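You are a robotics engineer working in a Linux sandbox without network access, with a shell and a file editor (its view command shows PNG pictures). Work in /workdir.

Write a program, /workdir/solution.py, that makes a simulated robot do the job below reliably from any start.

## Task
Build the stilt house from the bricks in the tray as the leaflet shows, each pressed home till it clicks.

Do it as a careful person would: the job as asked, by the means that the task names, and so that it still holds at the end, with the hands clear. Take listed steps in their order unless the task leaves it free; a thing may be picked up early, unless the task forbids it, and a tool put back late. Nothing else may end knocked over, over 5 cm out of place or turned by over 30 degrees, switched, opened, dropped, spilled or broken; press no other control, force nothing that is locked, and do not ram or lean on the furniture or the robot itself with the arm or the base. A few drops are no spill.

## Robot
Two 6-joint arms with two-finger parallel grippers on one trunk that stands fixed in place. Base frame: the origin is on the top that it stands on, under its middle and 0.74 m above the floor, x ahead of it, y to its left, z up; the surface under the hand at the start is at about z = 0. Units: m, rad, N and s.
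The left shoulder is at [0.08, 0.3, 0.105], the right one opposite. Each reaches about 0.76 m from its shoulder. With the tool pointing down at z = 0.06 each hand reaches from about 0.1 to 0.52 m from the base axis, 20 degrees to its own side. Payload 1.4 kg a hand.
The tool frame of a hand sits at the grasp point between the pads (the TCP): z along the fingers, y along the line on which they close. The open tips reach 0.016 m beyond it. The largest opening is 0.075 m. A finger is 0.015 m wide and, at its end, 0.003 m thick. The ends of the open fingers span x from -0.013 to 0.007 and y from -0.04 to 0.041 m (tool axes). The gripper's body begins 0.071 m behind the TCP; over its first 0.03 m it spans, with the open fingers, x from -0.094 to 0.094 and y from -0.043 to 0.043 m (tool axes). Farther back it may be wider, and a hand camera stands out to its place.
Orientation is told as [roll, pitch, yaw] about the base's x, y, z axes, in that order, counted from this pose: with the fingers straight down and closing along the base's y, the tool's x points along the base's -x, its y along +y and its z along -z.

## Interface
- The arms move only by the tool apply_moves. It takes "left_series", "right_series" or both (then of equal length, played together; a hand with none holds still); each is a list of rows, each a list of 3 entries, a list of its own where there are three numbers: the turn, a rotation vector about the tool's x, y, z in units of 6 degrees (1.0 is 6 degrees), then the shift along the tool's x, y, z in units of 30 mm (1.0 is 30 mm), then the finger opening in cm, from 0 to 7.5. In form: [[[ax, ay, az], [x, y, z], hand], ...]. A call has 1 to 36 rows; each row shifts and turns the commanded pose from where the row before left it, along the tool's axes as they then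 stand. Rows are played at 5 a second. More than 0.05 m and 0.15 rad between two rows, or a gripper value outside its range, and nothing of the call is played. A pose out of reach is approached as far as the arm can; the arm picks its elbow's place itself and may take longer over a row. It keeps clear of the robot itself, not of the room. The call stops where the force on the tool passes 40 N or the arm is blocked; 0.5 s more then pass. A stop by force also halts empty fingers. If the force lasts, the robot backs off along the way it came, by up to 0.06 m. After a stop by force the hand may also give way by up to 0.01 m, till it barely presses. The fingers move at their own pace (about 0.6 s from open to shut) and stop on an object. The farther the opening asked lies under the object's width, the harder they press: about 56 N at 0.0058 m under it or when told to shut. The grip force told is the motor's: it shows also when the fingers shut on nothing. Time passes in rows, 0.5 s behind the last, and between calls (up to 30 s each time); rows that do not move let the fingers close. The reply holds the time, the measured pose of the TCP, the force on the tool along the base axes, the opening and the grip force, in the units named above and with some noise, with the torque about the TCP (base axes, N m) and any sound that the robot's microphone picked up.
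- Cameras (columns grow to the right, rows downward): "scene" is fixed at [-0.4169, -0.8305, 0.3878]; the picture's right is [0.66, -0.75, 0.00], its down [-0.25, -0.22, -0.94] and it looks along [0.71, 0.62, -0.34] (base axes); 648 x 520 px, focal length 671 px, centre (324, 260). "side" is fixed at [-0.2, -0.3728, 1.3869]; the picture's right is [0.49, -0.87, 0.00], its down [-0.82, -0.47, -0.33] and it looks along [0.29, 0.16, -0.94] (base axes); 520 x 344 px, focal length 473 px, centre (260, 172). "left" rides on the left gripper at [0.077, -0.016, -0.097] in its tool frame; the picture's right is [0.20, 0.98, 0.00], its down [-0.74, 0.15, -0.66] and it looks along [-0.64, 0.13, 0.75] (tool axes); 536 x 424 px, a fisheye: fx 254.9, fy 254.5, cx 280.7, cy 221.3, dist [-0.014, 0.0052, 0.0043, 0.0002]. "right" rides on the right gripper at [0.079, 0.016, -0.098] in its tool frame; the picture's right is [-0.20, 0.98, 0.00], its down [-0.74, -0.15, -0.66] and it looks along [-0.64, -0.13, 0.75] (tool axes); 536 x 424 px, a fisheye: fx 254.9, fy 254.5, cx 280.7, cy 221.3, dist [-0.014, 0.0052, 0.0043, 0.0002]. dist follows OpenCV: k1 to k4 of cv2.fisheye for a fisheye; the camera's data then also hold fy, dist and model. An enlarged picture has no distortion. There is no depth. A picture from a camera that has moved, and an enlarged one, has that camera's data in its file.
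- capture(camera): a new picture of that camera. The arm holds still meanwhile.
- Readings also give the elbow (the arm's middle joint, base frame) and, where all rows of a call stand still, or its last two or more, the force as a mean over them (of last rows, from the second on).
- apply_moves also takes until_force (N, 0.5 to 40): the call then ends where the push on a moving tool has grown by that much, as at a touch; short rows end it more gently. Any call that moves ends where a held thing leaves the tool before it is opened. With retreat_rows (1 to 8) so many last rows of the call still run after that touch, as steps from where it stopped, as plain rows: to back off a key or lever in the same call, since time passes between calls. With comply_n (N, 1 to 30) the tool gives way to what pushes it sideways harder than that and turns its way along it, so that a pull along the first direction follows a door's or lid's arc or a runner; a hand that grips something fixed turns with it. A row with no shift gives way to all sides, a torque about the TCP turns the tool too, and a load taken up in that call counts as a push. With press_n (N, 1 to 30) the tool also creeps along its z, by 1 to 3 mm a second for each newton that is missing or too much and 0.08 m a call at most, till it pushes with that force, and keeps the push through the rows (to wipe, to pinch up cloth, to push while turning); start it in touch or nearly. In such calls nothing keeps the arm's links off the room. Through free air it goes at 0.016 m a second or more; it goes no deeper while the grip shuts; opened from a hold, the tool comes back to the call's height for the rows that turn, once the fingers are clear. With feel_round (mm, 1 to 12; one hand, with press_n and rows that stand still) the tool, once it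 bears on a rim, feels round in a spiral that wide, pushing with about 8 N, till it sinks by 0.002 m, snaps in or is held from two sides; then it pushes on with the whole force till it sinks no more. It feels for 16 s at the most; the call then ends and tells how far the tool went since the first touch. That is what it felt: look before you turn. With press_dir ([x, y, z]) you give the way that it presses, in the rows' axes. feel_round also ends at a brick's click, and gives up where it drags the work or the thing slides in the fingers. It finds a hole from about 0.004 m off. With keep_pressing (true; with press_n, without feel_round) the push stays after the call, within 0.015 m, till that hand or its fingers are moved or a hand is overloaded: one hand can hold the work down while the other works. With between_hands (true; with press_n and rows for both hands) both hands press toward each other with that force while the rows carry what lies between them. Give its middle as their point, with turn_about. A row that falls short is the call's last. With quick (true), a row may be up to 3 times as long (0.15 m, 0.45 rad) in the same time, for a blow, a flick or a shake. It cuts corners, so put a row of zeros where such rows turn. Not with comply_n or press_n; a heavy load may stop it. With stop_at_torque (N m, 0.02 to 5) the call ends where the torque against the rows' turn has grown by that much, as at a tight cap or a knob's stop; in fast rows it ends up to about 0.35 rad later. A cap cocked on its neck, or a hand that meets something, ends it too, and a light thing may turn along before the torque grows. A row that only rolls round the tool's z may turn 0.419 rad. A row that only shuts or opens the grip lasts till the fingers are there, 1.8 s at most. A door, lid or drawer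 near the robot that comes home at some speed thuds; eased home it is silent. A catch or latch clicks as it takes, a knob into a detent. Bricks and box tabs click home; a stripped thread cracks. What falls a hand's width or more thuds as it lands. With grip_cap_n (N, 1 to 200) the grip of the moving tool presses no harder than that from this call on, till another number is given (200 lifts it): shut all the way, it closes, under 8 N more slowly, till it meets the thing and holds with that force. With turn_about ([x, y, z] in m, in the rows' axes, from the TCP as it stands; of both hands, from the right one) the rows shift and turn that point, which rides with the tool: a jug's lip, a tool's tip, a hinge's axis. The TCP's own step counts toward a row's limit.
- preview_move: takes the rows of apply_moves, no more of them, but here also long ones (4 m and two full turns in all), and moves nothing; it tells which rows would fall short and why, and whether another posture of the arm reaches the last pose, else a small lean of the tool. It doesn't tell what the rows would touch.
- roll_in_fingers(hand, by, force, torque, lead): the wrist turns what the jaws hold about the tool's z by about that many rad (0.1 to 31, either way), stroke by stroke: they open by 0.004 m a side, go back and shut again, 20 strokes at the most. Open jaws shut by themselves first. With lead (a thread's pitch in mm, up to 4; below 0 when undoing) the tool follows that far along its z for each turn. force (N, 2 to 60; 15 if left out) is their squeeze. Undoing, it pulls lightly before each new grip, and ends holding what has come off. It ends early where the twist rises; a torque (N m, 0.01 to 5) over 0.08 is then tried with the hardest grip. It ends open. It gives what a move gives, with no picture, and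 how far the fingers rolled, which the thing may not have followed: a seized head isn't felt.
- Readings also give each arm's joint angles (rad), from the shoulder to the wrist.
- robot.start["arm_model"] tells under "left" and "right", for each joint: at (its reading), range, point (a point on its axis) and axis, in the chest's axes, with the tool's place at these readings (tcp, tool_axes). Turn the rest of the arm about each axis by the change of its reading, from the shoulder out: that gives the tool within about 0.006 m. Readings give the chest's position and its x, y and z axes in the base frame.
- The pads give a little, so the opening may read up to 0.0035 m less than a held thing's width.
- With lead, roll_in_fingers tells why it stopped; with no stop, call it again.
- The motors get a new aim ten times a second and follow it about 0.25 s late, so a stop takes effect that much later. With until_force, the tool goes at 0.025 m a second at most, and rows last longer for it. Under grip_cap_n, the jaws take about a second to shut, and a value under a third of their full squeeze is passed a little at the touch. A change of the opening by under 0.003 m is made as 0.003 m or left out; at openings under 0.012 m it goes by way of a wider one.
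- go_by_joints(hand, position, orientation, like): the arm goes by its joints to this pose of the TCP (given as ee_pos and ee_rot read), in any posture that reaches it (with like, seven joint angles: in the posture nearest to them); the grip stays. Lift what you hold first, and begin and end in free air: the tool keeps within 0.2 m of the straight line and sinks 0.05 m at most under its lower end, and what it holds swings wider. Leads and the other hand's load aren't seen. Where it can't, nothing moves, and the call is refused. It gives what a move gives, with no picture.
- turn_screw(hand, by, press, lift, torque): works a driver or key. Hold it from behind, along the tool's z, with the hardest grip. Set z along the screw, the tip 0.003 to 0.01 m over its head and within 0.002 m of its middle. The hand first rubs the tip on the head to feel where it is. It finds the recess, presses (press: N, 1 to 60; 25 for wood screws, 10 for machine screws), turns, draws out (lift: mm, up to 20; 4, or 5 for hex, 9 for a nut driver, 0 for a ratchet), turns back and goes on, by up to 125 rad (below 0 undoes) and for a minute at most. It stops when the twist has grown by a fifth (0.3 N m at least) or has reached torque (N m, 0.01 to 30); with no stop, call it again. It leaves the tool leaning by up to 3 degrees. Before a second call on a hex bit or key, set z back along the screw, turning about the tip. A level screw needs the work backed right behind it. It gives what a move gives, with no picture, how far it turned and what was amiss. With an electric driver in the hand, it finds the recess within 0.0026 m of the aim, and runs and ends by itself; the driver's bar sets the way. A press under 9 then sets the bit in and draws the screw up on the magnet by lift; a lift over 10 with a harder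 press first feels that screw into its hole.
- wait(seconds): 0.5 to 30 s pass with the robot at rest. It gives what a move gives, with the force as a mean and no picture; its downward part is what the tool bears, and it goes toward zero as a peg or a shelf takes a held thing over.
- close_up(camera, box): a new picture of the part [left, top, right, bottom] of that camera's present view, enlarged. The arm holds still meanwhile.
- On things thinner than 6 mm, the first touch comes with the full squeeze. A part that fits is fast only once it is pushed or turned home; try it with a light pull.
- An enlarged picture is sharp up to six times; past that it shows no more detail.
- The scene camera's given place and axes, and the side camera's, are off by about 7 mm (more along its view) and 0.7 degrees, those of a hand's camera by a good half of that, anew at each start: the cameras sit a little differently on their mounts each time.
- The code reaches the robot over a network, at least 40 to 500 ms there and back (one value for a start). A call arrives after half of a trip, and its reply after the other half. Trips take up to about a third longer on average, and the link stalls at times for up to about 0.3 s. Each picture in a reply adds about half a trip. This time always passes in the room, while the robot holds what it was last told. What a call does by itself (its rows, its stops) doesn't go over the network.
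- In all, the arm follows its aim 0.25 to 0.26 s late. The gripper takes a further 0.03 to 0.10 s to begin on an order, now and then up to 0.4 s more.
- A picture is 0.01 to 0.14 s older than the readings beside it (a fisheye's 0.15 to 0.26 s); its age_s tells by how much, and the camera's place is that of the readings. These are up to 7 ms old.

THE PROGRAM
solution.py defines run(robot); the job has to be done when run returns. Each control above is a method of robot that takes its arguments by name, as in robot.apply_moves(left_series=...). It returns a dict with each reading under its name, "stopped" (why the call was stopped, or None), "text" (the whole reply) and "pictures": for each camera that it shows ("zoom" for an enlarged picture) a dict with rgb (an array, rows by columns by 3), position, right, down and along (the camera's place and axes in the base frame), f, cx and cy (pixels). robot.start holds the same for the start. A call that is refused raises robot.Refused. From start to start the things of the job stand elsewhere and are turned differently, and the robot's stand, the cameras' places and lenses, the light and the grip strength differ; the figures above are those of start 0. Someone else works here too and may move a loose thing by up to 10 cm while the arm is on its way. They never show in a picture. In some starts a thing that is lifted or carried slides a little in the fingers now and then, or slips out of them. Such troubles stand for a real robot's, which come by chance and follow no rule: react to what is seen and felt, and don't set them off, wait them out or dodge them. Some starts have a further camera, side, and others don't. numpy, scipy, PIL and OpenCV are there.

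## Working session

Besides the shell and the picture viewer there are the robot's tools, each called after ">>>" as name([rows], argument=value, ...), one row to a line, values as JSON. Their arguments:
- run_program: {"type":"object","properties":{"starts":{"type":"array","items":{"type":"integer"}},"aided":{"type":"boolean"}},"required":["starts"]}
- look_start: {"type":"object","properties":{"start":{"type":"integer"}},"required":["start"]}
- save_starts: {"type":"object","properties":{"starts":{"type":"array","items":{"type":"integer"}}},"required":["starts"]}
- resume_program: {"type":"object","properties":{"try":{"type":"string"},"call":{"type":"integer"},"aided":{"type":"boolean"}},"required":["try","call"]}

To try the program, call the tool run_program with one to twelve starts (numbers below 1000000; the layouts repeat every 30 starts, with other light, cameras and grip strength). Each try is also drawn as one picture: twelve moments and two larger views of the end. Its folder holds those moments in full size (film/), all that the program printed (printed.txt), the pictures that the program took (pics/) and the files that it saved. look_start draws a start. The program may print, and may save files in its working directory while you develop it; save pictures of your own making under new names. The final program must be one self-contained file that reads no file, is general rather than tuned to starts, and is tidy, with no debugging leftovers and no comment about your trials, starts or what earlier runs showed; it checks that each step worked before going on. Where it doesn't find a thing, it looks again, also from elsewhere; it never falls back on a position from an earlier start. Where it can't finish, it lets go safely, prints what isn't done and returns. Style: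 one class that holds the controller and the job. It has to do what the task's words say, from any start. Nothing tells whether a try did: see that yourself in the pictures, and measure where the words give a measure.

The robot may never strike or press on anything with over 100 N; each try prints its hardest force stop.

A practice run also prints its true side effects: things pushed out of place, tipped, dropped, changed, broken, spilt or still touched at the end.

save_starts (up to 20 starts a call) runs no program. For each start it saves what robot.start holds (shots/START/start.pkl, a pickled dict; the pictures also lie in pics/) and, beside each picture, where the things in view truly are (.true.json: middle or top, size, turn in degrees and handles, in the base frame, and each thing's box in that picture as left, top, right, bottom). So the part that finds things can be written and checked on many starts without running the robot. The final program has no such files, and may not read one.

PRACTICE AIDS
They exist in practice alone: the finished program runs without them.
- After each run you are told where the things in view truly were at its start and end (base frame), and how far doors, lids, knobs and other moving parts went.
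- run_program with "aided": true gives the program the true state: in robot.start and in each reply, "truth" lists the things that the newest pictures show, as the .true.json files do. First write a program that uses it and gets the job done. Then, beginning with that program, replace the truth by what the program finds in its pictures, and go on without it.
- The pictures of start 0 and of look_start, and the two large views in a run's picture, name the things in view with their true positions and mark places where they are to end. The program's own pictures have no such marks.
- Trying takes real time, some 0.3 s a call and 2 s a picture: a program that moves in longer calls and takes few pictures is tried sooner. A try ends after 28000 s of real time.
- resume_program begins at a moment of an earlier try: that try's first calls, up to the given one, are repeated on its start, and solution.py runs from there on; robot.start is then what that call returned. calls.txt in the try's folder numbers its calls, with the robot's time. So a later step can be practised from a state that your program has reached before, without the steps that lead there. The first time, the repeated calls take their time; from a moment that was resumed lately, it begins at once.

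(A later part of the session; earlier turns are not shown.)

```bash
cd /workdir && cat exp3.py off.py t17.py t20.py rec.py dbg.py; ls runs start0/pics
```

```text
import sys; sys.path.insert(0,'/workdir')
from body import *; from dev import *
def run(robot):
    try: go(Rec(robot))
    except Exception: log(traceback.format_exc())
def polar(a,az,r,z,pitch=0,yaw=0):
    az=a.side*np.radians(az)
    return pose(rz(az+a.side*np.radians(yaw))@ry(-np.radians(pitch))@DOWN,foot(a.side)+rz(az)@[r,0,z])
def go(robot):
    c=Controller(robot); V=[]; G=[(SHAPES['green'],EYE)]
    def to(a,T):
        q=joints_for(a,T)
        if joint_room(q)<.02: log('skip',T[:3,3]); return False
        c.follow(a,[sweep(a.q,q)],hold=1); return True
    def keep(tag,a,v):
        if v: V.append((tag,a.name,robot.n,a.width))
    def snap(tag,a):
        robot.capture(camera=a.name); V.append((tag,a.name,robot.n,a.width))
    def plate():
        t=[t for t in robot.last.get('truth',[])+robot.start['truth'] if 'green base' in t['name']]; return np.array(t[0]['centre'])
    to(c.left,polar(c.left,-30,.2,.15))
    for a in c.arms:
        to(a,polar(a,-55,.2,.15)); n=robot.n; log('mount',c.find_mount(a),gap(a.told_mount,a.mount)*1e3); V.append(('mount',a.name,a.mount,a.told_mount))
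        c.grip(a,0)
        poses=[(-55,.2,.15,0),(0,.2,.15,0),(55,.2,.15,0),(42,.3,.18,15),(0,.3,.18,15),(-45,.3,.18,15)]
        if a.side<0: poses=poses[:5]
        for p in poses:
            if not to(a,polar(a,*p)): continue
            snap('survey',a); g=plate()
            keep('plate',a,c.look(a,g,.12))
            for box in([70,20,290,240],[260,20,480,240]):
                robot.close_up(camera=a.name,box=box); V.append(('tile',a.name,robot.n,a.width))
        if a.side>0:
            for az in(-20,25):
                to(a,polar(a,az,.26,.24,45)); snap('leaflet',a)
                if az>0: robot.close_up(camera=a.name,box=[130,10,430,310]); V.append(('read',a.name,robot.n,a.width))
        g=plate(); d=g-foot(a.side); az=np.degrees(np.arctan2(d[1],d[0]))*a.side; r=min(norm(d[:2]),.44)
        for daz,dr,z,pitch,yaw in(((0,-.07,.1,0,0),(-25,-.04,.13,0,70),(20,-.04,.13,0,-70),(0,-.03,.15,-5,0)) if a.side>0 else((-8,-.07,.13,5,0),(-22,-.07,.13,5,45))):
            if to(a,polar(a,az+daz,r+dr,z,pitch,yaw)): keep('plate',a,c.look(a,g,.12))
        to(a,polar(a,-45,.2,.15))
    pickle.dump(V,open('views.pkl','wb'))
"""offline access to run 012"""
from rec import *; from dbg import *
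import time
np.set_printoptions(precision=2,suppress=True,linewidth=200)
class Off:
    def __init__(s,st,C=Controller):
        s.start,s.calls=load(f'012_start{st}'); s.V=pickle.load(open(f'/workdir/runs/012_start{st}/views.pkl','rb'))
        s.c=C(NS(start=s.start))
        for v in s.V:
            if v[0]=='mount': getattr(s.c,v[1]).mount=v[2]
    def items(s,tag,hand=None): return [v for v in s.V if v[0]==tag and hand in(None,v[1])]
    def view(s,v):
        a=getattr(s.c,v[1]); a.width=v[3]; return s.c.view_of(a,pic(s.calls,v[2]))
    def truth(s,n=None):
        T={}
        for r in [s.start]+[c[2] for c in s.calls[:n]]:
            for t in (r.get('truth',[]) if isinstance(r,dict) else []):
                T[(t['name'],round(t['centre'][0],2),round(t['centre'][1],2))]=t
        return list(T.values())
def calibrated(st,C=Controller):
    res=pickle.load(open('/workdir/v/plate2.pkl','rb')); o=Off(st,C); base=None
    for a in o.c.arms:
        for h,q,X,s,I in res[st]:
            if h!=a.name or s<.34 or (a.side<0 and st in(59,42) and abs(s-{59:.42,42:.65}[st])<.01): continue
            T=true_tool(a.side,q,a.errors)@a.mount@X
            if base is None: base=pose(rz(heading(T)),(*T[:2,3],TRAY))
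            k=np.round(wrap(heading(T)-heading(base))/(np.pi/2)); a.sightings.append((q,X@pose(rz(-k*np.pi/2))))
        base=o.c.calibrate(a,base,.05 if a.side>0 else 1e-4)
    o.c.base=base; return o
from off import *
import see,sys
from see import Seer
print({k:[tuple(r[2,:3].round(1).tolist()) for r in s.rests] for k,s in SHAPES.items()})
class S(Seer):
    def look(s,*a): return None
    def snapshot(s,a): return s.v
for st in map(int,sys.argv[1:]):
    see.DEBUG=len(sys.argv)==2
    o=calibrated(st,S); c=o.c; it=o.items('survey'); c.tray=find_tray([o.view(v) for v in it],c.base[:3,3]); t=time.process_time()
    for v in it:
        c.v=o.view(v); n=len(c.parts); c.scan(getattr(c,v[1]))
        if see.DEBUG: print(v[1],n,len(c.parts))
    tr=truth_pose([t for t in o.truth() if 'green base' in t['name']][-1]); fix=c.base@pose(rz(np.round(wrap(heading(tr)-heading(c.base))/(np.pi/2))*np.pi/2))@inverse(tr)
    out=[]
    for p in c.parts:
        ts=[fix@truth_pose(t) for t in o.truth() if t['name'].startswith(p.kind)]; T=min(ts,key=lambda T:norm(T[:2,3]-p.T[:2,3]))
        out.append('%s %.2f %.0fmm %.0fd%s'%(p.kind,p.score,norm(T[:2,3]-p.T[:2,3])*1e3,np.degrees(wrap(heading(T)-heading(p.T),2*np.pi/p.shape.turns)),' LYING'*int(p.T[2,2]<.9)))
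    print(st,len(c.parts),'%.1fs'%(time.process_time()-t),{k:c.missing(k) for k in see.KINDS[1:] if c.missing(k)},'; '.join(out))
from body import *; import pickle,sys
np.set_printoptions(precision=1,suppress=True,linewidth=200,floatmode='fixed')
run=sys.argv[1]; R={}
for st in sys.argv[2:]:
    o=pickle.load(open(f'runs/{run}_start{st}/out.pkl','rb'))
    for pi,vi,q,via,got,lean in o: R.setdefault(vi,{}).setdefault((st,pi),[]).append(np.r_[(q+lean-got),gap(forward(1,q),forward(1,got))[3:],q-via]*1e3)
for vi in R:
    sd=np.sqrt(np.mean([np.var(x,0,ddof=1) for x in R[vi].values()],0)); print('variant',vi,'sd joints',sd[:6],'xyz',np.array2string(sd[6:9],precision=2))
    if vi in(1,3):
      for k,x in R[vi].items(): x=np.array(x); print('    ',k,'lag',x[:,:6].mean(0),'sd',x[:,:6].std(0),'dq',x[:,9:].mean(0).round())
from body import *
import pickle
def load(run):
    f=open(f'/workdir/runs/{run}/rec.pkl','rb'); start=pickle.load(f); out=[]
    while True:
        try: out.append(pickle.load(f))
        except EOFError: return start,out
def commands(start,calls,name='right'):
    side=1 if name=='right' else -1; T=read_tool(start,name); out=[]
    for i,(c,k,r) in enumerate(calls):
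        if c=='go_by_joints' and k['hand']==name: o=k['orientation']; T=pose(rz(o[2])@ry(o[1])@rx(o[0])@DOWN,k['position'])
        elif c=='apply_moves' and name+'_series' in k:
            for w,p,g in k[name+'_series']: T=T@nudge(np.r_[np.radians(6)*np.array(w),.03*np.array(p)])
        else: continue
        if isinstance(r,dict): out.append((i+1,backward(side,T),backward(side,read_tool(r,name)),r))
    return out
def pic(calls,n):
    p=dict(next(iter(calls[n-1][2]['pictures'].values()))); p['rgb']=cv2.imdecode(p['rgb'],1); return p
def gam(rgb,g=.7): return (255*(rgb[...,::-1]/255.)**g).astype('uint8')
from geo import *
import pickle
from tools_sheet import sheet
def campose(p): return pose(np.array([p['right'],p['down'],p['along']]).T,p['position'])
def truth_pose(t): return pose(rz(np.radians(t['yaw'])),[t['centre'][0],t['centre'][1],t['foot_top_z'][0]])
def show(patch,z=2,gam=.6): return cv2.resize((255*(patch.rgb[...,::-1]/255.)**gam).astype('uint8'),None,fx=z,fy=z,interpolation=cv2.INTER_CUBIC)
def dots(im,patch,edges,T,col=(0,255,255),merits=None):
    z=im.shape[0]/len(patch.valid)
    for i,u in enumerate((edge_pixels(patch,edges,T)[0]+.5)*z-.5):
        c=col if merits is None or merits[i]>.15 else (255,0,255)
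        cv2.circle(im,(int(round(u[0]*8)),int(round(u[1]*8))),7,c,-1,cv2.LINE_AA,3)
    return im
runs:
002_start1
004_start1
005_start0
006_start0
006_start9
007_start0
008_start0
008_start10
008_start18
009_start0
009_start9
010_start0
010_start9
011_start31
012_start33
012_start42
012_start44
012_start49
012_start54
012_start59
013_start0
013_start1
013_start9

start0/pics:
000_left.json
000_left.png
000_right.json
000_right.png
000_scene.json
000_scene.png
000_side.json
000_side.png
```

View /workdir/start0/pics/000_scene.png

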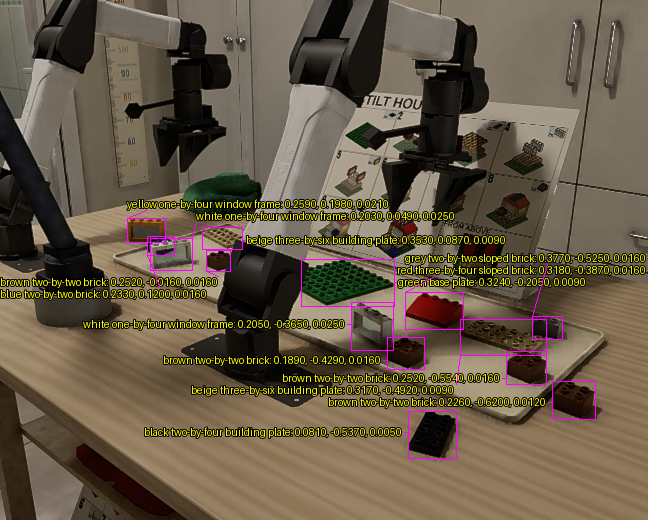

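View /workdir/start0/pics/000_side.png

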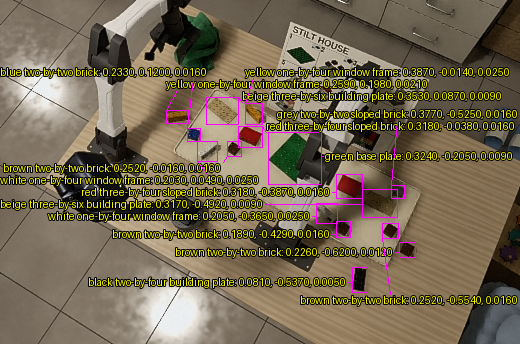

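```bash
cd /workdir && python3 lay.py && (python3 t18.py $(seq 0 14) > /tmp/a.txt & python3 t18.py $(seq 15 29) > /tmp/b.txt; wait; cat /tmp/a.txt /tmp/b.txt)
```

```text
0 5s m14 f-103 bro 1.9 bro 1.8 bro 1.9 bro 1.9 bei 1.8 R> bei 5.4 whi 1.8 whi 1.8 yel 2.5 L> yel 2.7 red 1.8 red 1.7 bla 2.2 R> gre 3.6 blu 2.8
1 4s m13 f-120 bro 1.8 bro 1.8 bro 1.8 bro 1.9 bei 2.4 R> bei 5.2 whi 1.8 whi 2.0 yel 2.3 R> yel 2.6 red 1.9 red 1.8 bla 2.5 gre 3.9 blu 2.8
2 4s m12 f-2 bro 1.7 bro 1.9 bro 2.7 bro 2.7 bei 1.7 R> bei 5.6 whi 1.8 whi 1.9 yel 2.3 yel 2.4 red 1.7 red 2.2 bla 2.9 gre 8.3 blu 3.0
3 7s m6 f164 bro 1.7 bro 1.8 bro 2.0 L> bro 2.0 bei 1.6 L> bei 5.3 whi 1.8 whi 1.9 L> yel 2.7 R> yel 2.5 red 4.1 R> red 2.0 bla 2.2 gre 7.8 R> blu 2.6
4 5s m15 f-175 bro 1.8 bro 1.8 bro 1.8 bro 1.8 bei 1.7 R> bei 5.4 whi 1.7 whi 1.7 yel 2.1 yel 2.5 red 1.7 R> red 1.7 bla 2.1 R> gre 3.5 blu 2.7
5 4s m17 f-107 bro 1.9 bro 1.8 bro 1.8 bro 1.8 bei 1.7 R> bei 5.3 whi 1.8 whi 2.0 yel 2.4 L> yel 2.7 red 1.8 red 1.8 bla 2.2 gre 3.6 blu 2.7
6 7s m7 f168 bro 1.8 bro 1.8 bro 2.0 L> bro 2.1 bei 1.8 L> bei 5.2 whi 1.8 whi 1.9 L> yel 2.9 L> yel 2.4 red 2.3 R> red 2.0 bla 2.2 gre 7.0 blu 2.4
7 4s m9 f-160 bro 1.8 bro 1.8 bro 1.8 bro 2.6 bei 1.7 R> bei 5.4 whi 1.6 whi 1.6 yel 2.3 yel 2.5 red 2.0 red 1.7 bla 2.1 gre 3.9 blu 2.6
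8 4s m15 f-109 bro 1.8 bro 1.8 bro 1.9 bro 2.8 bei 1.6 bei 5.3 whi 1.8 whi 2.2 yel 2.2 yel 2.4 red 2.9 L> red 1.9 bla 2.1 gre 3.7 blu 2.9
9 3s m9 f-157 bro 1.9 bro 1.8 bro 2.0 bro 2.8 bei 1.7 bei 5.3 whi 1.6 whi 2.2 yel 2.2 yel 2.4 red 1.9 red 1.6 bla 2.1 gre 5.1 blu 3.0
10 6s m11 f132 bro 1.7 bro 1.8 bro 2.1 bro 2.6 bei 1.6 L> bei 5.1 whi 1.8 whi 1.9 yel 2.6 yel 3.9 red 2.0 R> red 1.8 bla 2.0 R> gre 7.1 R> blu 2.7
11 5s m7 f-121 bro 1.8 bro 1.9 bro 2.7 L> bro 2.1 bei 1.8 L> bei 5.4 whi 2.0 whi 2.4 yel 3.9 L> yel 2.7 red 2.8 R> red 1.9 bla 3.4 gre 3.7 blu 5.4
12 5s m12 f-93 bro 1.8 bro 2.2 bro 2.7 bro 2.7 bei 3.2 L> bei 5.1 whi 1.7 whi 1.9 yel 2.1 R> yel 2.5 red 1.7 red 1.8 bla 2.0 R> gre 3.7 blu 2.7
13 8s m11 f-131 bro 1.8 bro 2.0 bro 2.0 bro 2.3 bei 1.9 L> bei 5.4 whi 1.8 whi 1.8 L> yel 2.5 L> yel 2.7 R> red 1.9 L> red 1.9 bla 2.4 gre 3.6 blu 2.8
14 6s m5 f-146 bro 1.7 bro 1.8 bro 1.9 bro 2.8 bei 1.7 L> bei 5.3 whi 1.6 whi 1.6 yel 3.8 L> yel 2.7 red 1.7 R> red 1.8 bla 2.2 R> gre 3.7 blu 3.3
15 5s m7 f-78 bro 1.7 bro 1.9 bro 1.8 bro 2.1 bei 1.5 R> bei 5.1 whi 1.8 whi 1.9 yel 2.4 L> yel 2.6 red 1.8 red 1.9 bla 2.0 gre 3.6 blu 2.8
16 7s m5 f-76 bro 1.8 bro 1.8 bro 2.1 L> bro 1.8 bei 1.6 R> bei 5.1 whi 1.8 whi 1.8 yel 2.1 R> yel 2.6 red 2.7 R> red 1.8 bla 2.0 gre 3.4 L> blu 2.7
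17 6s m9 f-147 bro 1.7 bro 1.7 bro 1.8 bro 2.7 bei 1.7 L> bei 5.3 whi 1.7 whi 1.7 yel 3.8 L> yel 2.7 red 2.2 red 1.6 bla 2.2 R> gre 3.5 L> blu 3.0
18 6s m15 f-126 bro 1.8 bro 1.9 bro 1.9 bro 1.9 bei 1.7 L> bei 5.5 whi 1.7 whi 1.8 L> yel 2.5 L> yel 2.8 red 2.0 R> red 1.6 bla 2.1 gre 3.5 blu 2.8
19 5s m13 f-160 bro 1.7 bro 1.7 bro 1.8 bro 1.8 bei 1.7 R> bei 5.2 whi 1.6 L> whi 1.6 yel 2.3 YELLOW! red 1.7 red 1.8 bla 2.5 gre 7.5 blu 2.5
20 8s m7 f-0 bro 1.7 bro 1.8 bro 1.8 bro 1.9 bei 1.7 L> bei 5.5 whi 1.8 whi 1.9 L> yel 2.4 R> yel 2.8 red 1.6 R> red 2.6 bla 2.3 gre 3.9 L> blu 2.8
21 6s m6 f-91 bro 1.7 bro 1.8 bro 2.2 bro 2.7 bei 1.6 R> bei 5.2 whi 1.7 R> whi 1.9 yel 2.2 L> yel 2.5 red 1.8 red 1.8 bla 2.0 gre 3.5 blu 2.7
22 6s m6 f-99 bro 1.7 bro 1.8 bro 1.9 bro 1.9 bei 1.6 R> bei 5.2 whi 1.8 whi 1.8 yel 3.8 L> yel 2.7 R> red 1.9 R> red 1.9 bla 2.0 gre 3.7 blu 2.8
23 7s m4 f-95 bro 1.8 bro 1.9 bro 1.9 bro 2.0 bei 1.7 L> bei 5.3 whi 1.8 R> whi 2.1 yel 4.4 L> yel 2.8 R> red 1.9 R> red 2.0 bla 2.4 R> gre 3.6 blu 3.0
24 6s m15 f-141 bro 1.8 bro 2.6 bro 2.7 BROWN! bei 1.9 BEIGE! whi 1.6 whi 2.7 yel 2.3 yel 2.7 red 1.8 R> red 1.9 R> bla 2.4 R> gre 3.9 blu 2.8
25 5s m15 f-12 bro 1.8 bro 1.8 bro 1.8 bro 2.0 bei 1.7 bei 5.4 whi 1.6 R> whi 1.6 yel 2.2 yel 2.2 red 1.7 red 2.1 bla 2.1 R> gre 4.4 blu 2.6
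26 5s m6 f-112 bro 1.8 bro 1.8 bro 1.9 bro 2.8 bei 1.7 L> bei 5.4 whi 1.7 whi 1.9 yel 2.3 L> yel 2.8 R> red 1.9 red 1.9 BLACK! gre 3.4 blu 3.2
27 9s m7 f155 bro 1.8 bro 1.7 bro 1.8 L> bro 2.1 bei 1.7 BEIGE! whi 1.8 whi 2.5 L> yel 2.8 L> yel 2.5 R> red 1.8 L> red 2.0 bla 2.2 R> gre 7.0 L> blu 2.6
28 7s m13 f-143 bro 1.7 bro 1.8 bro 2.0 L> bro 1.9 bei 1.6 L> bei 5.3 whi 1.7 whi 1.8 yel 2.3 L> yel 2.6 R> red 1.9 R> red 1.8 bla 2.9 gre 4.5 blu 3.0
29 5s m10 f-108 bro 1.8 bro 1.8 bro 1.9 bro 2.8 bei 1.7 L> bei 5.2 whi 1.8 whi 1.8 yel 3.9 R> yel 2.6 red 1.7 R> red 1.8 bla 2.2 gre 4.9 blu 2.8
```

View /workdir/v/a.png

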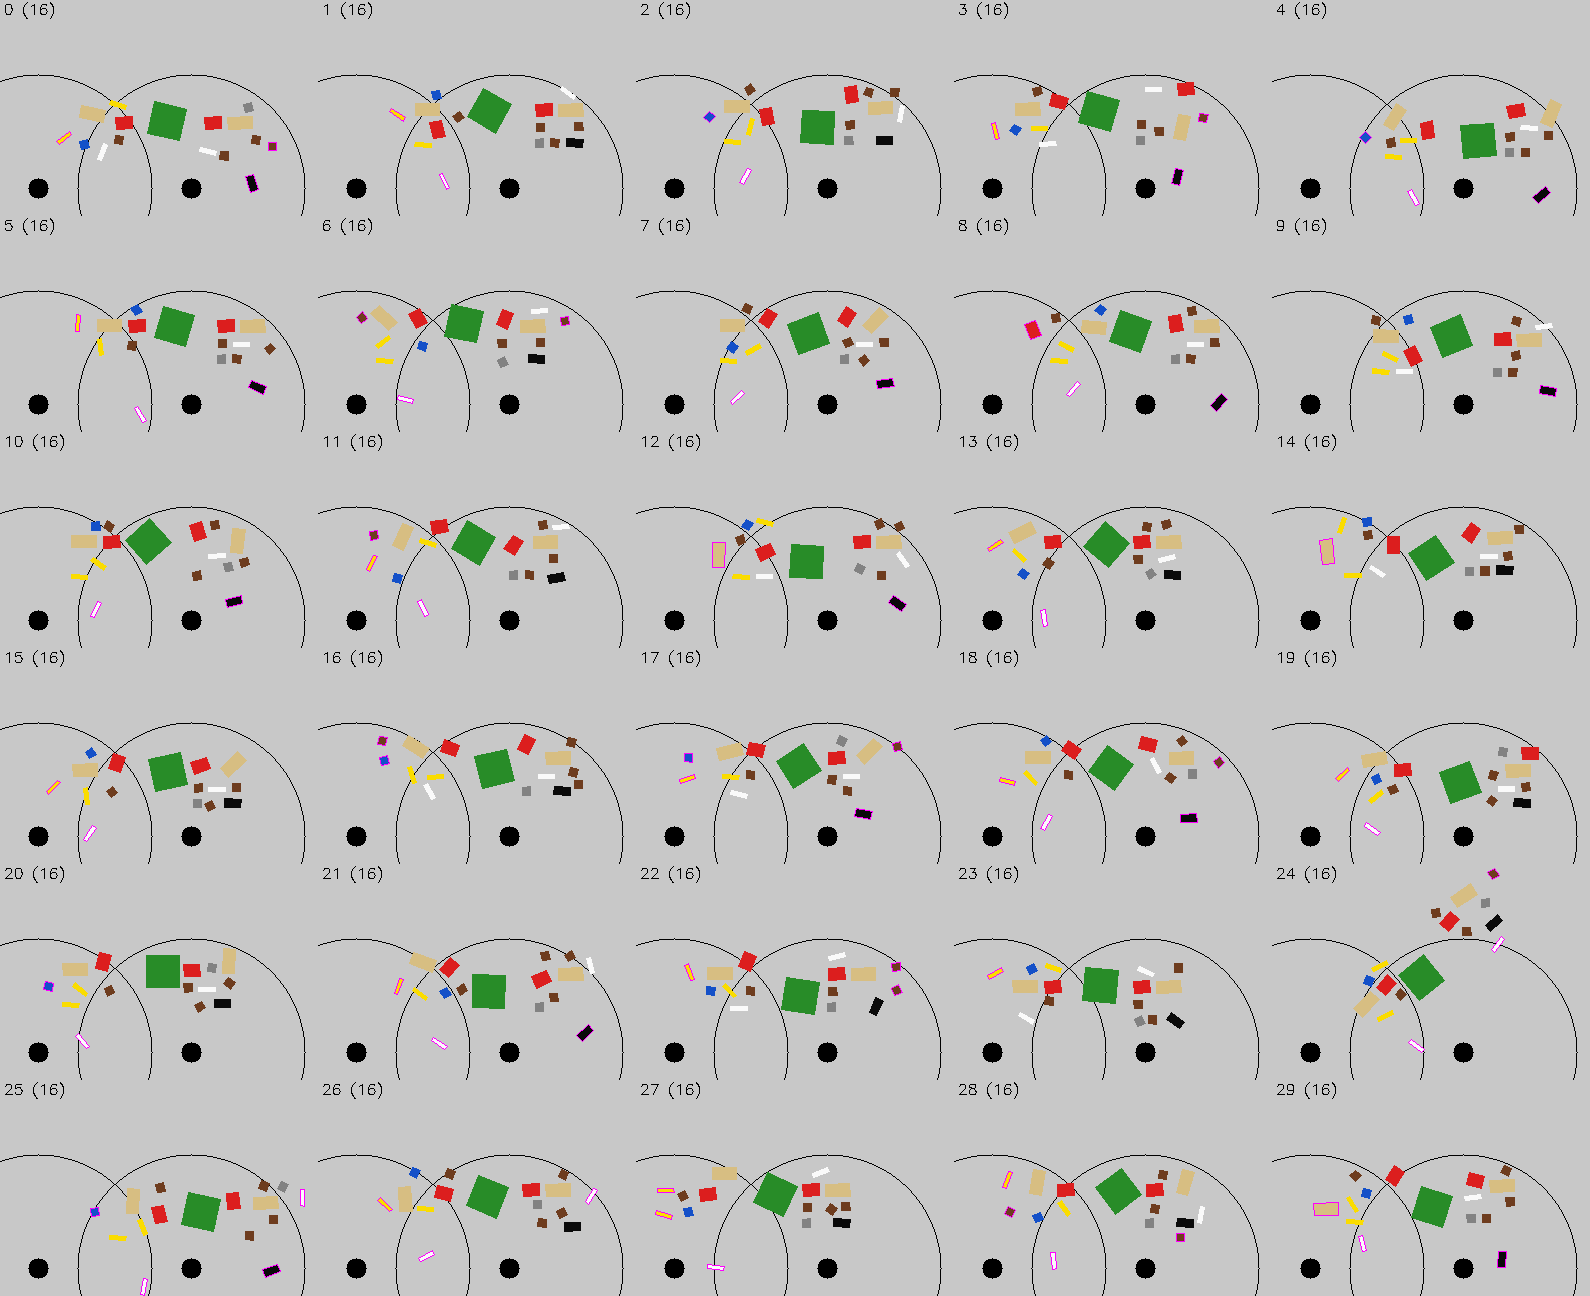

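```bash
cd /workdir && grep -v "fine\|^cal\|^mount" runs/010_start9/log.txt | cut -c1-330 | sed "s/'right_torque': \[[^]]*\], //; s/'right_width': [0-9.]*, //; s/'stopped': None, //" | head -60; grep -n "pop" runs/010_start*/log.txt | cut -c1-200
```

```text
errors [  0.08 -10.96  -2.5   44.2  -32.29  57.53   1.09   2.01  24.59  21.24  -4.87  -4.19   1.41  -0.26   0.07   0.05] [ 0.32 -0.25  0.  ]
brown pick 0.56 [  1.52  -0.21 -36.74   6.08   6.73  -0.98]
  width 0.0306 50.4
  inhand 0.45 [ 1.64 -5.1  -2.21 -2.05  1.45  0.57] H [-2.16 -1.17 24.36]
   hover 32 0.59 0.62 rel [-2.74 10.5  -5.81  0.46  4.34 26.74] H [-5.41 17.08 -1.98  0.48 -0.24  0.61] base [ 319.52 -248.53    3.67]
   near 34 0.59 0.61 rel [-2.03  5.6  -8.75 -2.06 -0.14 15.61] H [-4.89 15.74 -1.9   0.53 -0.28  0.62] base [ 319.26 -247.44    4.18]
   touch 36 0.58 0.60 rel [ 2.11  1.55 -4.86 -0.08  0.    6.74] H [-4.32 18.23 -1.94  0.38 -0.24  0.55] base [ 318.74 -247.42    4.14]
  PRESS {'press_n': 8, 'keep_pressing': True} 3.4s moved [-1.17  0.14 -5.03 -0.44  0.74  5.07] {'right_mean force': [0.4, -1.35, 8.34], 'right_width': 0.0306}
   pressed 38 0.58 0.60 rel [ 0.02  5.3  -2.67 -0.89  0.04  2.21] H [-4.82 21.36 -3.11  0.14 -0.16  0.33] base [ 319.02 -247.02    3.82]
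  PRESS {'press_n': 15, 'keep_pressing': True} 3.4s moved [-4.03 -3.72 -0.25  0.46 -0.18  3.25] {'right_mean force': [-0.72, -1.31, 14.36], 'heard': 'click'}
   pressed 40 0.57 0.59 rel [-3.15  8.23 -1.21 -1.    0.05 -0.66] H [-3.83 22.11 -1.99  0.02 -0.17  0.28] base [ 319.09 -247.09    3.01]
   relaxed 43 0.56 0.60 rel [-1.34  9.72 -1.14 -1.06  0.14 -0.7 ] H [-2.   23.74 -1.66 -0.04 -0.08  0.22] base [ 319.29 -247.62    4.11]
  after 0.64 [-9.11 12.29  0.04 -0.69 -0.09 -0.55]
brown pick 0.54 [  0.83  -0.77 -30.14  -2.85  -8.85  -0.13]
  width 0.0307 50.8
  inhand 0.46 [-5.11  3.56  0.37  0.85 -0.92  0.28] H [-0.48 -1.17 24.46]
   hover 59 0.41 0.51 rel [ 13.1   -2.29 -10.33   2.28   0.82  26.99] H [ 4.11 -3.86 -5.02 -0.74  0.28  0.74] base [ 316.14 -248.74    3.38]
   near 61 0.42 0.50 rel [ 2.71  0.1   2.43 -0.52 -0.11 14.13] H [ 3.04 -6.83 -1.24 -0.87  0.38  1.  ] base [ 316.33 -248.92    4.09]
   touch 63 0.39 0.50 rel [ 3.42  1.43  1.75  0.47 -0.29  6.22] H [ 6.73 -2.91 -2.04 -0.83  0.43  0.78] base [ 316.26 -248.91    3.97]
  PRESS {'press_n': 8, 'keep_pressing': True} 3.4s moved [0.2  1.07 1.99 0.44 0.61 4.17] {'right_mean force': [0.5, -0.53, 8.21], 'right_width': 0.0306}
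   pressed 65 0.40 0.48 rel [ 1.41 -0.56 -2.81 -0.15  0.2   2.66] H [ 4.95 -7.09 -4.11 -0.84  0.36  0.9 ] base [ 316.28 -248.88    3.27]
  PRESS {'press_n': 15, 'keep_pressing': True} 3.4s moved [ 0.88 -1.11  0.01  0.23 -0.41  3.31] {'right_mean force': [0.17, -0.11, 14.41], 'heard': 'click'}
   pressed 67 0.36 0.48 rel [ 3.71 -8.87 -4.86  0.5   0.24 -0.55] H [  8.3  -13.29  -6.18  -0.19   0.42   0.48] base [ 316.4  -249.43    2.76]
   relaxed 70 0.35 0.49 rel [ 3.28 -6.2  -1.47  0.56  0.29 -0.65] H [  8.35 -10.52  -2.99  -0.14   0.44   0.36] base [ 316.51 -249.29    4.36]
  after 0.53 [ 0.75 -8.9  -2.32 -0.73  0.25  1.56]
red pick 0.60 [  0.23  -0.01 -29.92  10.19  -6.1   -0.67]
  width 0.0626 51.1
  inhand 0.53 [11.52 -0.87 -9.3   0.85  0.88  0.21] H [ 7.06 -1.16 22.91]
   hover 86 0.52 0.56 rel [-6.18 -7.64  0.23 -4.92  4.53 27.44] H [-4.77 -9.41  4.28  0.39 -0.06  0.42] base [ 317.96 -244.42    3.14]
   near 88 0.49 0.55 rel [-1.13 -3.04 -6.88 -0.81 -1.12 15.25] H [ -1.22 -11.     1.56   0.48   0.03   0.54] base [ 317.73 -244.51    3.71]
   touch 90 0.50 0.56 rel [-2.35  1.55 -5.13 -0.48 -0.68  6.68] H [-1.75 -7.86  3.08  0.4   0.03  0.49] base [ 317.61 -244.49    3.71]
  PRESS {'press_n': 8, 'keep_pressing': True} 3.4s moved [-0.25  0.1  -4.    0.31 -0.74  3.48] {'right_mean force': [0.8, -0.9, 8.02], 'right_width': 0.0626}
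   pressed 92 0.51 0.56 rel [-1.7   1.86 -2.22 -0.23  0.15  3.37] H [-1.26 -6.6   2.86  0.37  0.04  0.43] base [ 317.61 -244.57    3.33]
  PRESS {'press_n': 15, 'keep_pressing': True} 3.5s moved [-2.08  0.2  -2.05  0.02 -0.01  0.9 ] {'right_mean force': [1.25, -1.75, 14.7], 'right_width': 0.0626}
   pressed 94 0.51 0.56 rel [-4.06  2.19 -2.3  -0.31  0.09  3.1 ] H [-2.04 -5.08  2.46  0.28 -0.03  0.37] base [ 317.64 -244.64    2.78]
  PRESS {'press_n': 30, 'keep_pressing': True} 3.4s moved [-9.76 10.68  0.21  0.36 -1.76  6.5 ] {'right_mean force': [-1.28, -2.89, 25.87], 'right_width': 0.0626}
   pressed 96 0.52 0.55 rel [-19.55  -6.27  -1.8   -0.38   0.08   0.55] H [-0.62 -4.33  2.53  0.2   0.05  0.26] base [ 315.97 -244.33   -0.76]
  PRESS {'press_n': 30, 'feel_round': 4} 17.6s moved [-20.45  13.67  -4.65   1.13  -0.25  -0.24] {'right_mean force': [0.2, -0.74, 10.83], 'the right tool went since the first touch': [-0.0005, 0.0002, 0.001]}
   pressed 99 0.55 0.56 rel [-41.69  -7.55  -3.7   -0.42   0.06   1.04] H [ 0.74 -9.74  4.88  0.23  0.04  0.24] base [ 316.78 -243.51    4.91]
  PRESS {'press_n': 30, 'feel_round': 4} 17.6s moved [ -7.03 -17.74   1.15   1.01   0.67   0.78] {'right_mean force': [-0.57, -0.92, 9.29], 'the right tool went since the first touch': [-0.0001, 0.0003, 0.0002]}
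   pressed 102 0.52 0.56 rel [-53.99   2.75  -1.08  -0.39   0.02   1.99] H [-0.01 -8.21  5.42  0.26  0.05  0.28] base [ 317.47 -243.01    3.32]
   relaxed 105 0.54 0.56 rel [-52.94   1.56  -1.18  -0.37   0.02   1.98] H [ 0.26 -7.21  5.33  0.27  0.07  0.31] base [ 317.57 -243.51    4.59]
  after 0.55 [-39.45 -16.73  -4.83  -0.06   0.15   1.74]
black pick 0.42 [  0.67   2.13 -27.79   0.77   8.55   0.91]
  width 0.0307 51.4
  inhand 0.40 [ 3.72 11.43  2.37 -0.97  1.01  0.89] H [ 0.24 -1.1  19.81]
   hover 121 0.38 0.50 rel [-5.38 -0.91 -9.15 -4.09 -0.29 28.63] H [ 3.45  6.96 -2.59  0.18  0.12  0.09] base [ 313.64 -245.67    3.82]
   near 123 0.35 0.47 rel [-3.75 -0.95 -6.34 -0.63 -0.33 15.32] H [ 2.51  6.16 -1.65  0.22  0.07  0.17] base [ 313.58 -245.92    4.98]
   touch 125 0.35 0.48 rel [-3.65  6.88 -6.35 -1.23 -0.37  8.64] H [ 3.51  7.3  -2.71  0.2   0.1   0.17] base [ 312.76 -246.05    3.87]
  PRESS {'press_n': 8, 'keep_pressing': True} 3.4s moved [ 1.86  0.69 -7.   -0.21 -0.24  6.4 ] {'right_mean force': [1.17, 0.12, 7.36], 'right_width': 0.0307}
   pressed 127 0.34 0.48 rel [-2.69  1.19  2.72 -0.59  0.05  2.47] H [ 2.13  5.09 -0.63  0.37  0.01  0.34] base [ 313.48 -245.73    3.41]
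  PRESS {'press_n': 15, 'keep_pressing': True} 3.4s moved [ 0.8  -2.98 -0.01 -0.   -0.23  1.13] {'right_mean force': [2.39, 0.83, 14.85], 'right_width': 0.0307}
   pressed 129 0.33 0.48 rel [-1.34  5.28  2.75 -0.6   0.07  2.2 ] H [ 2.57  5.37 -1.21  0.36  0.05  0.37] base [ 313.62 -245.76    2.99]
  PRESS {'press_n': 30, 'keep_pressing': True} 3.5s moved [-0.03 -0.13  2.    1.79 -0.66  5.98] {'right_mean force': [0.53, 0.59, 25.43], 'heard': 'click'}
   pressed 131 0.36 0.47 rel [ 0.09 10.7   1.6  -0.91  0.13 -1.06] H [ 2.85  5.73 -2.51  0.1   0.08  0.22] base [ 311.65 -246.92    0.21]
   relaxed 134 0.33 0.48 rel [ 0.3  13.9  -1.31 -0.89  0.21 -0.89] H [ 3.02  4.96 -5.06  0.11  0.14  0.25] base [ 313.36 -245.94    4.22]
  after 0.18 [ 4.67 -5.68 -1.44 -1.49  4.84  1.17]
grey pick 0.27 [-0.01  0.01 -5.32 -8.96 -4.39  1.18]
runs/010_start0/log.txt:61:  PRESS {'press_n': 30, 'feel_round': 4} 10.4s moved [-1.18 -4.88 -0.28  0.4   0.26 -0.05] {'stopped': 'stopped in row 12 (right hand): it sank and bears again, or is held f
```

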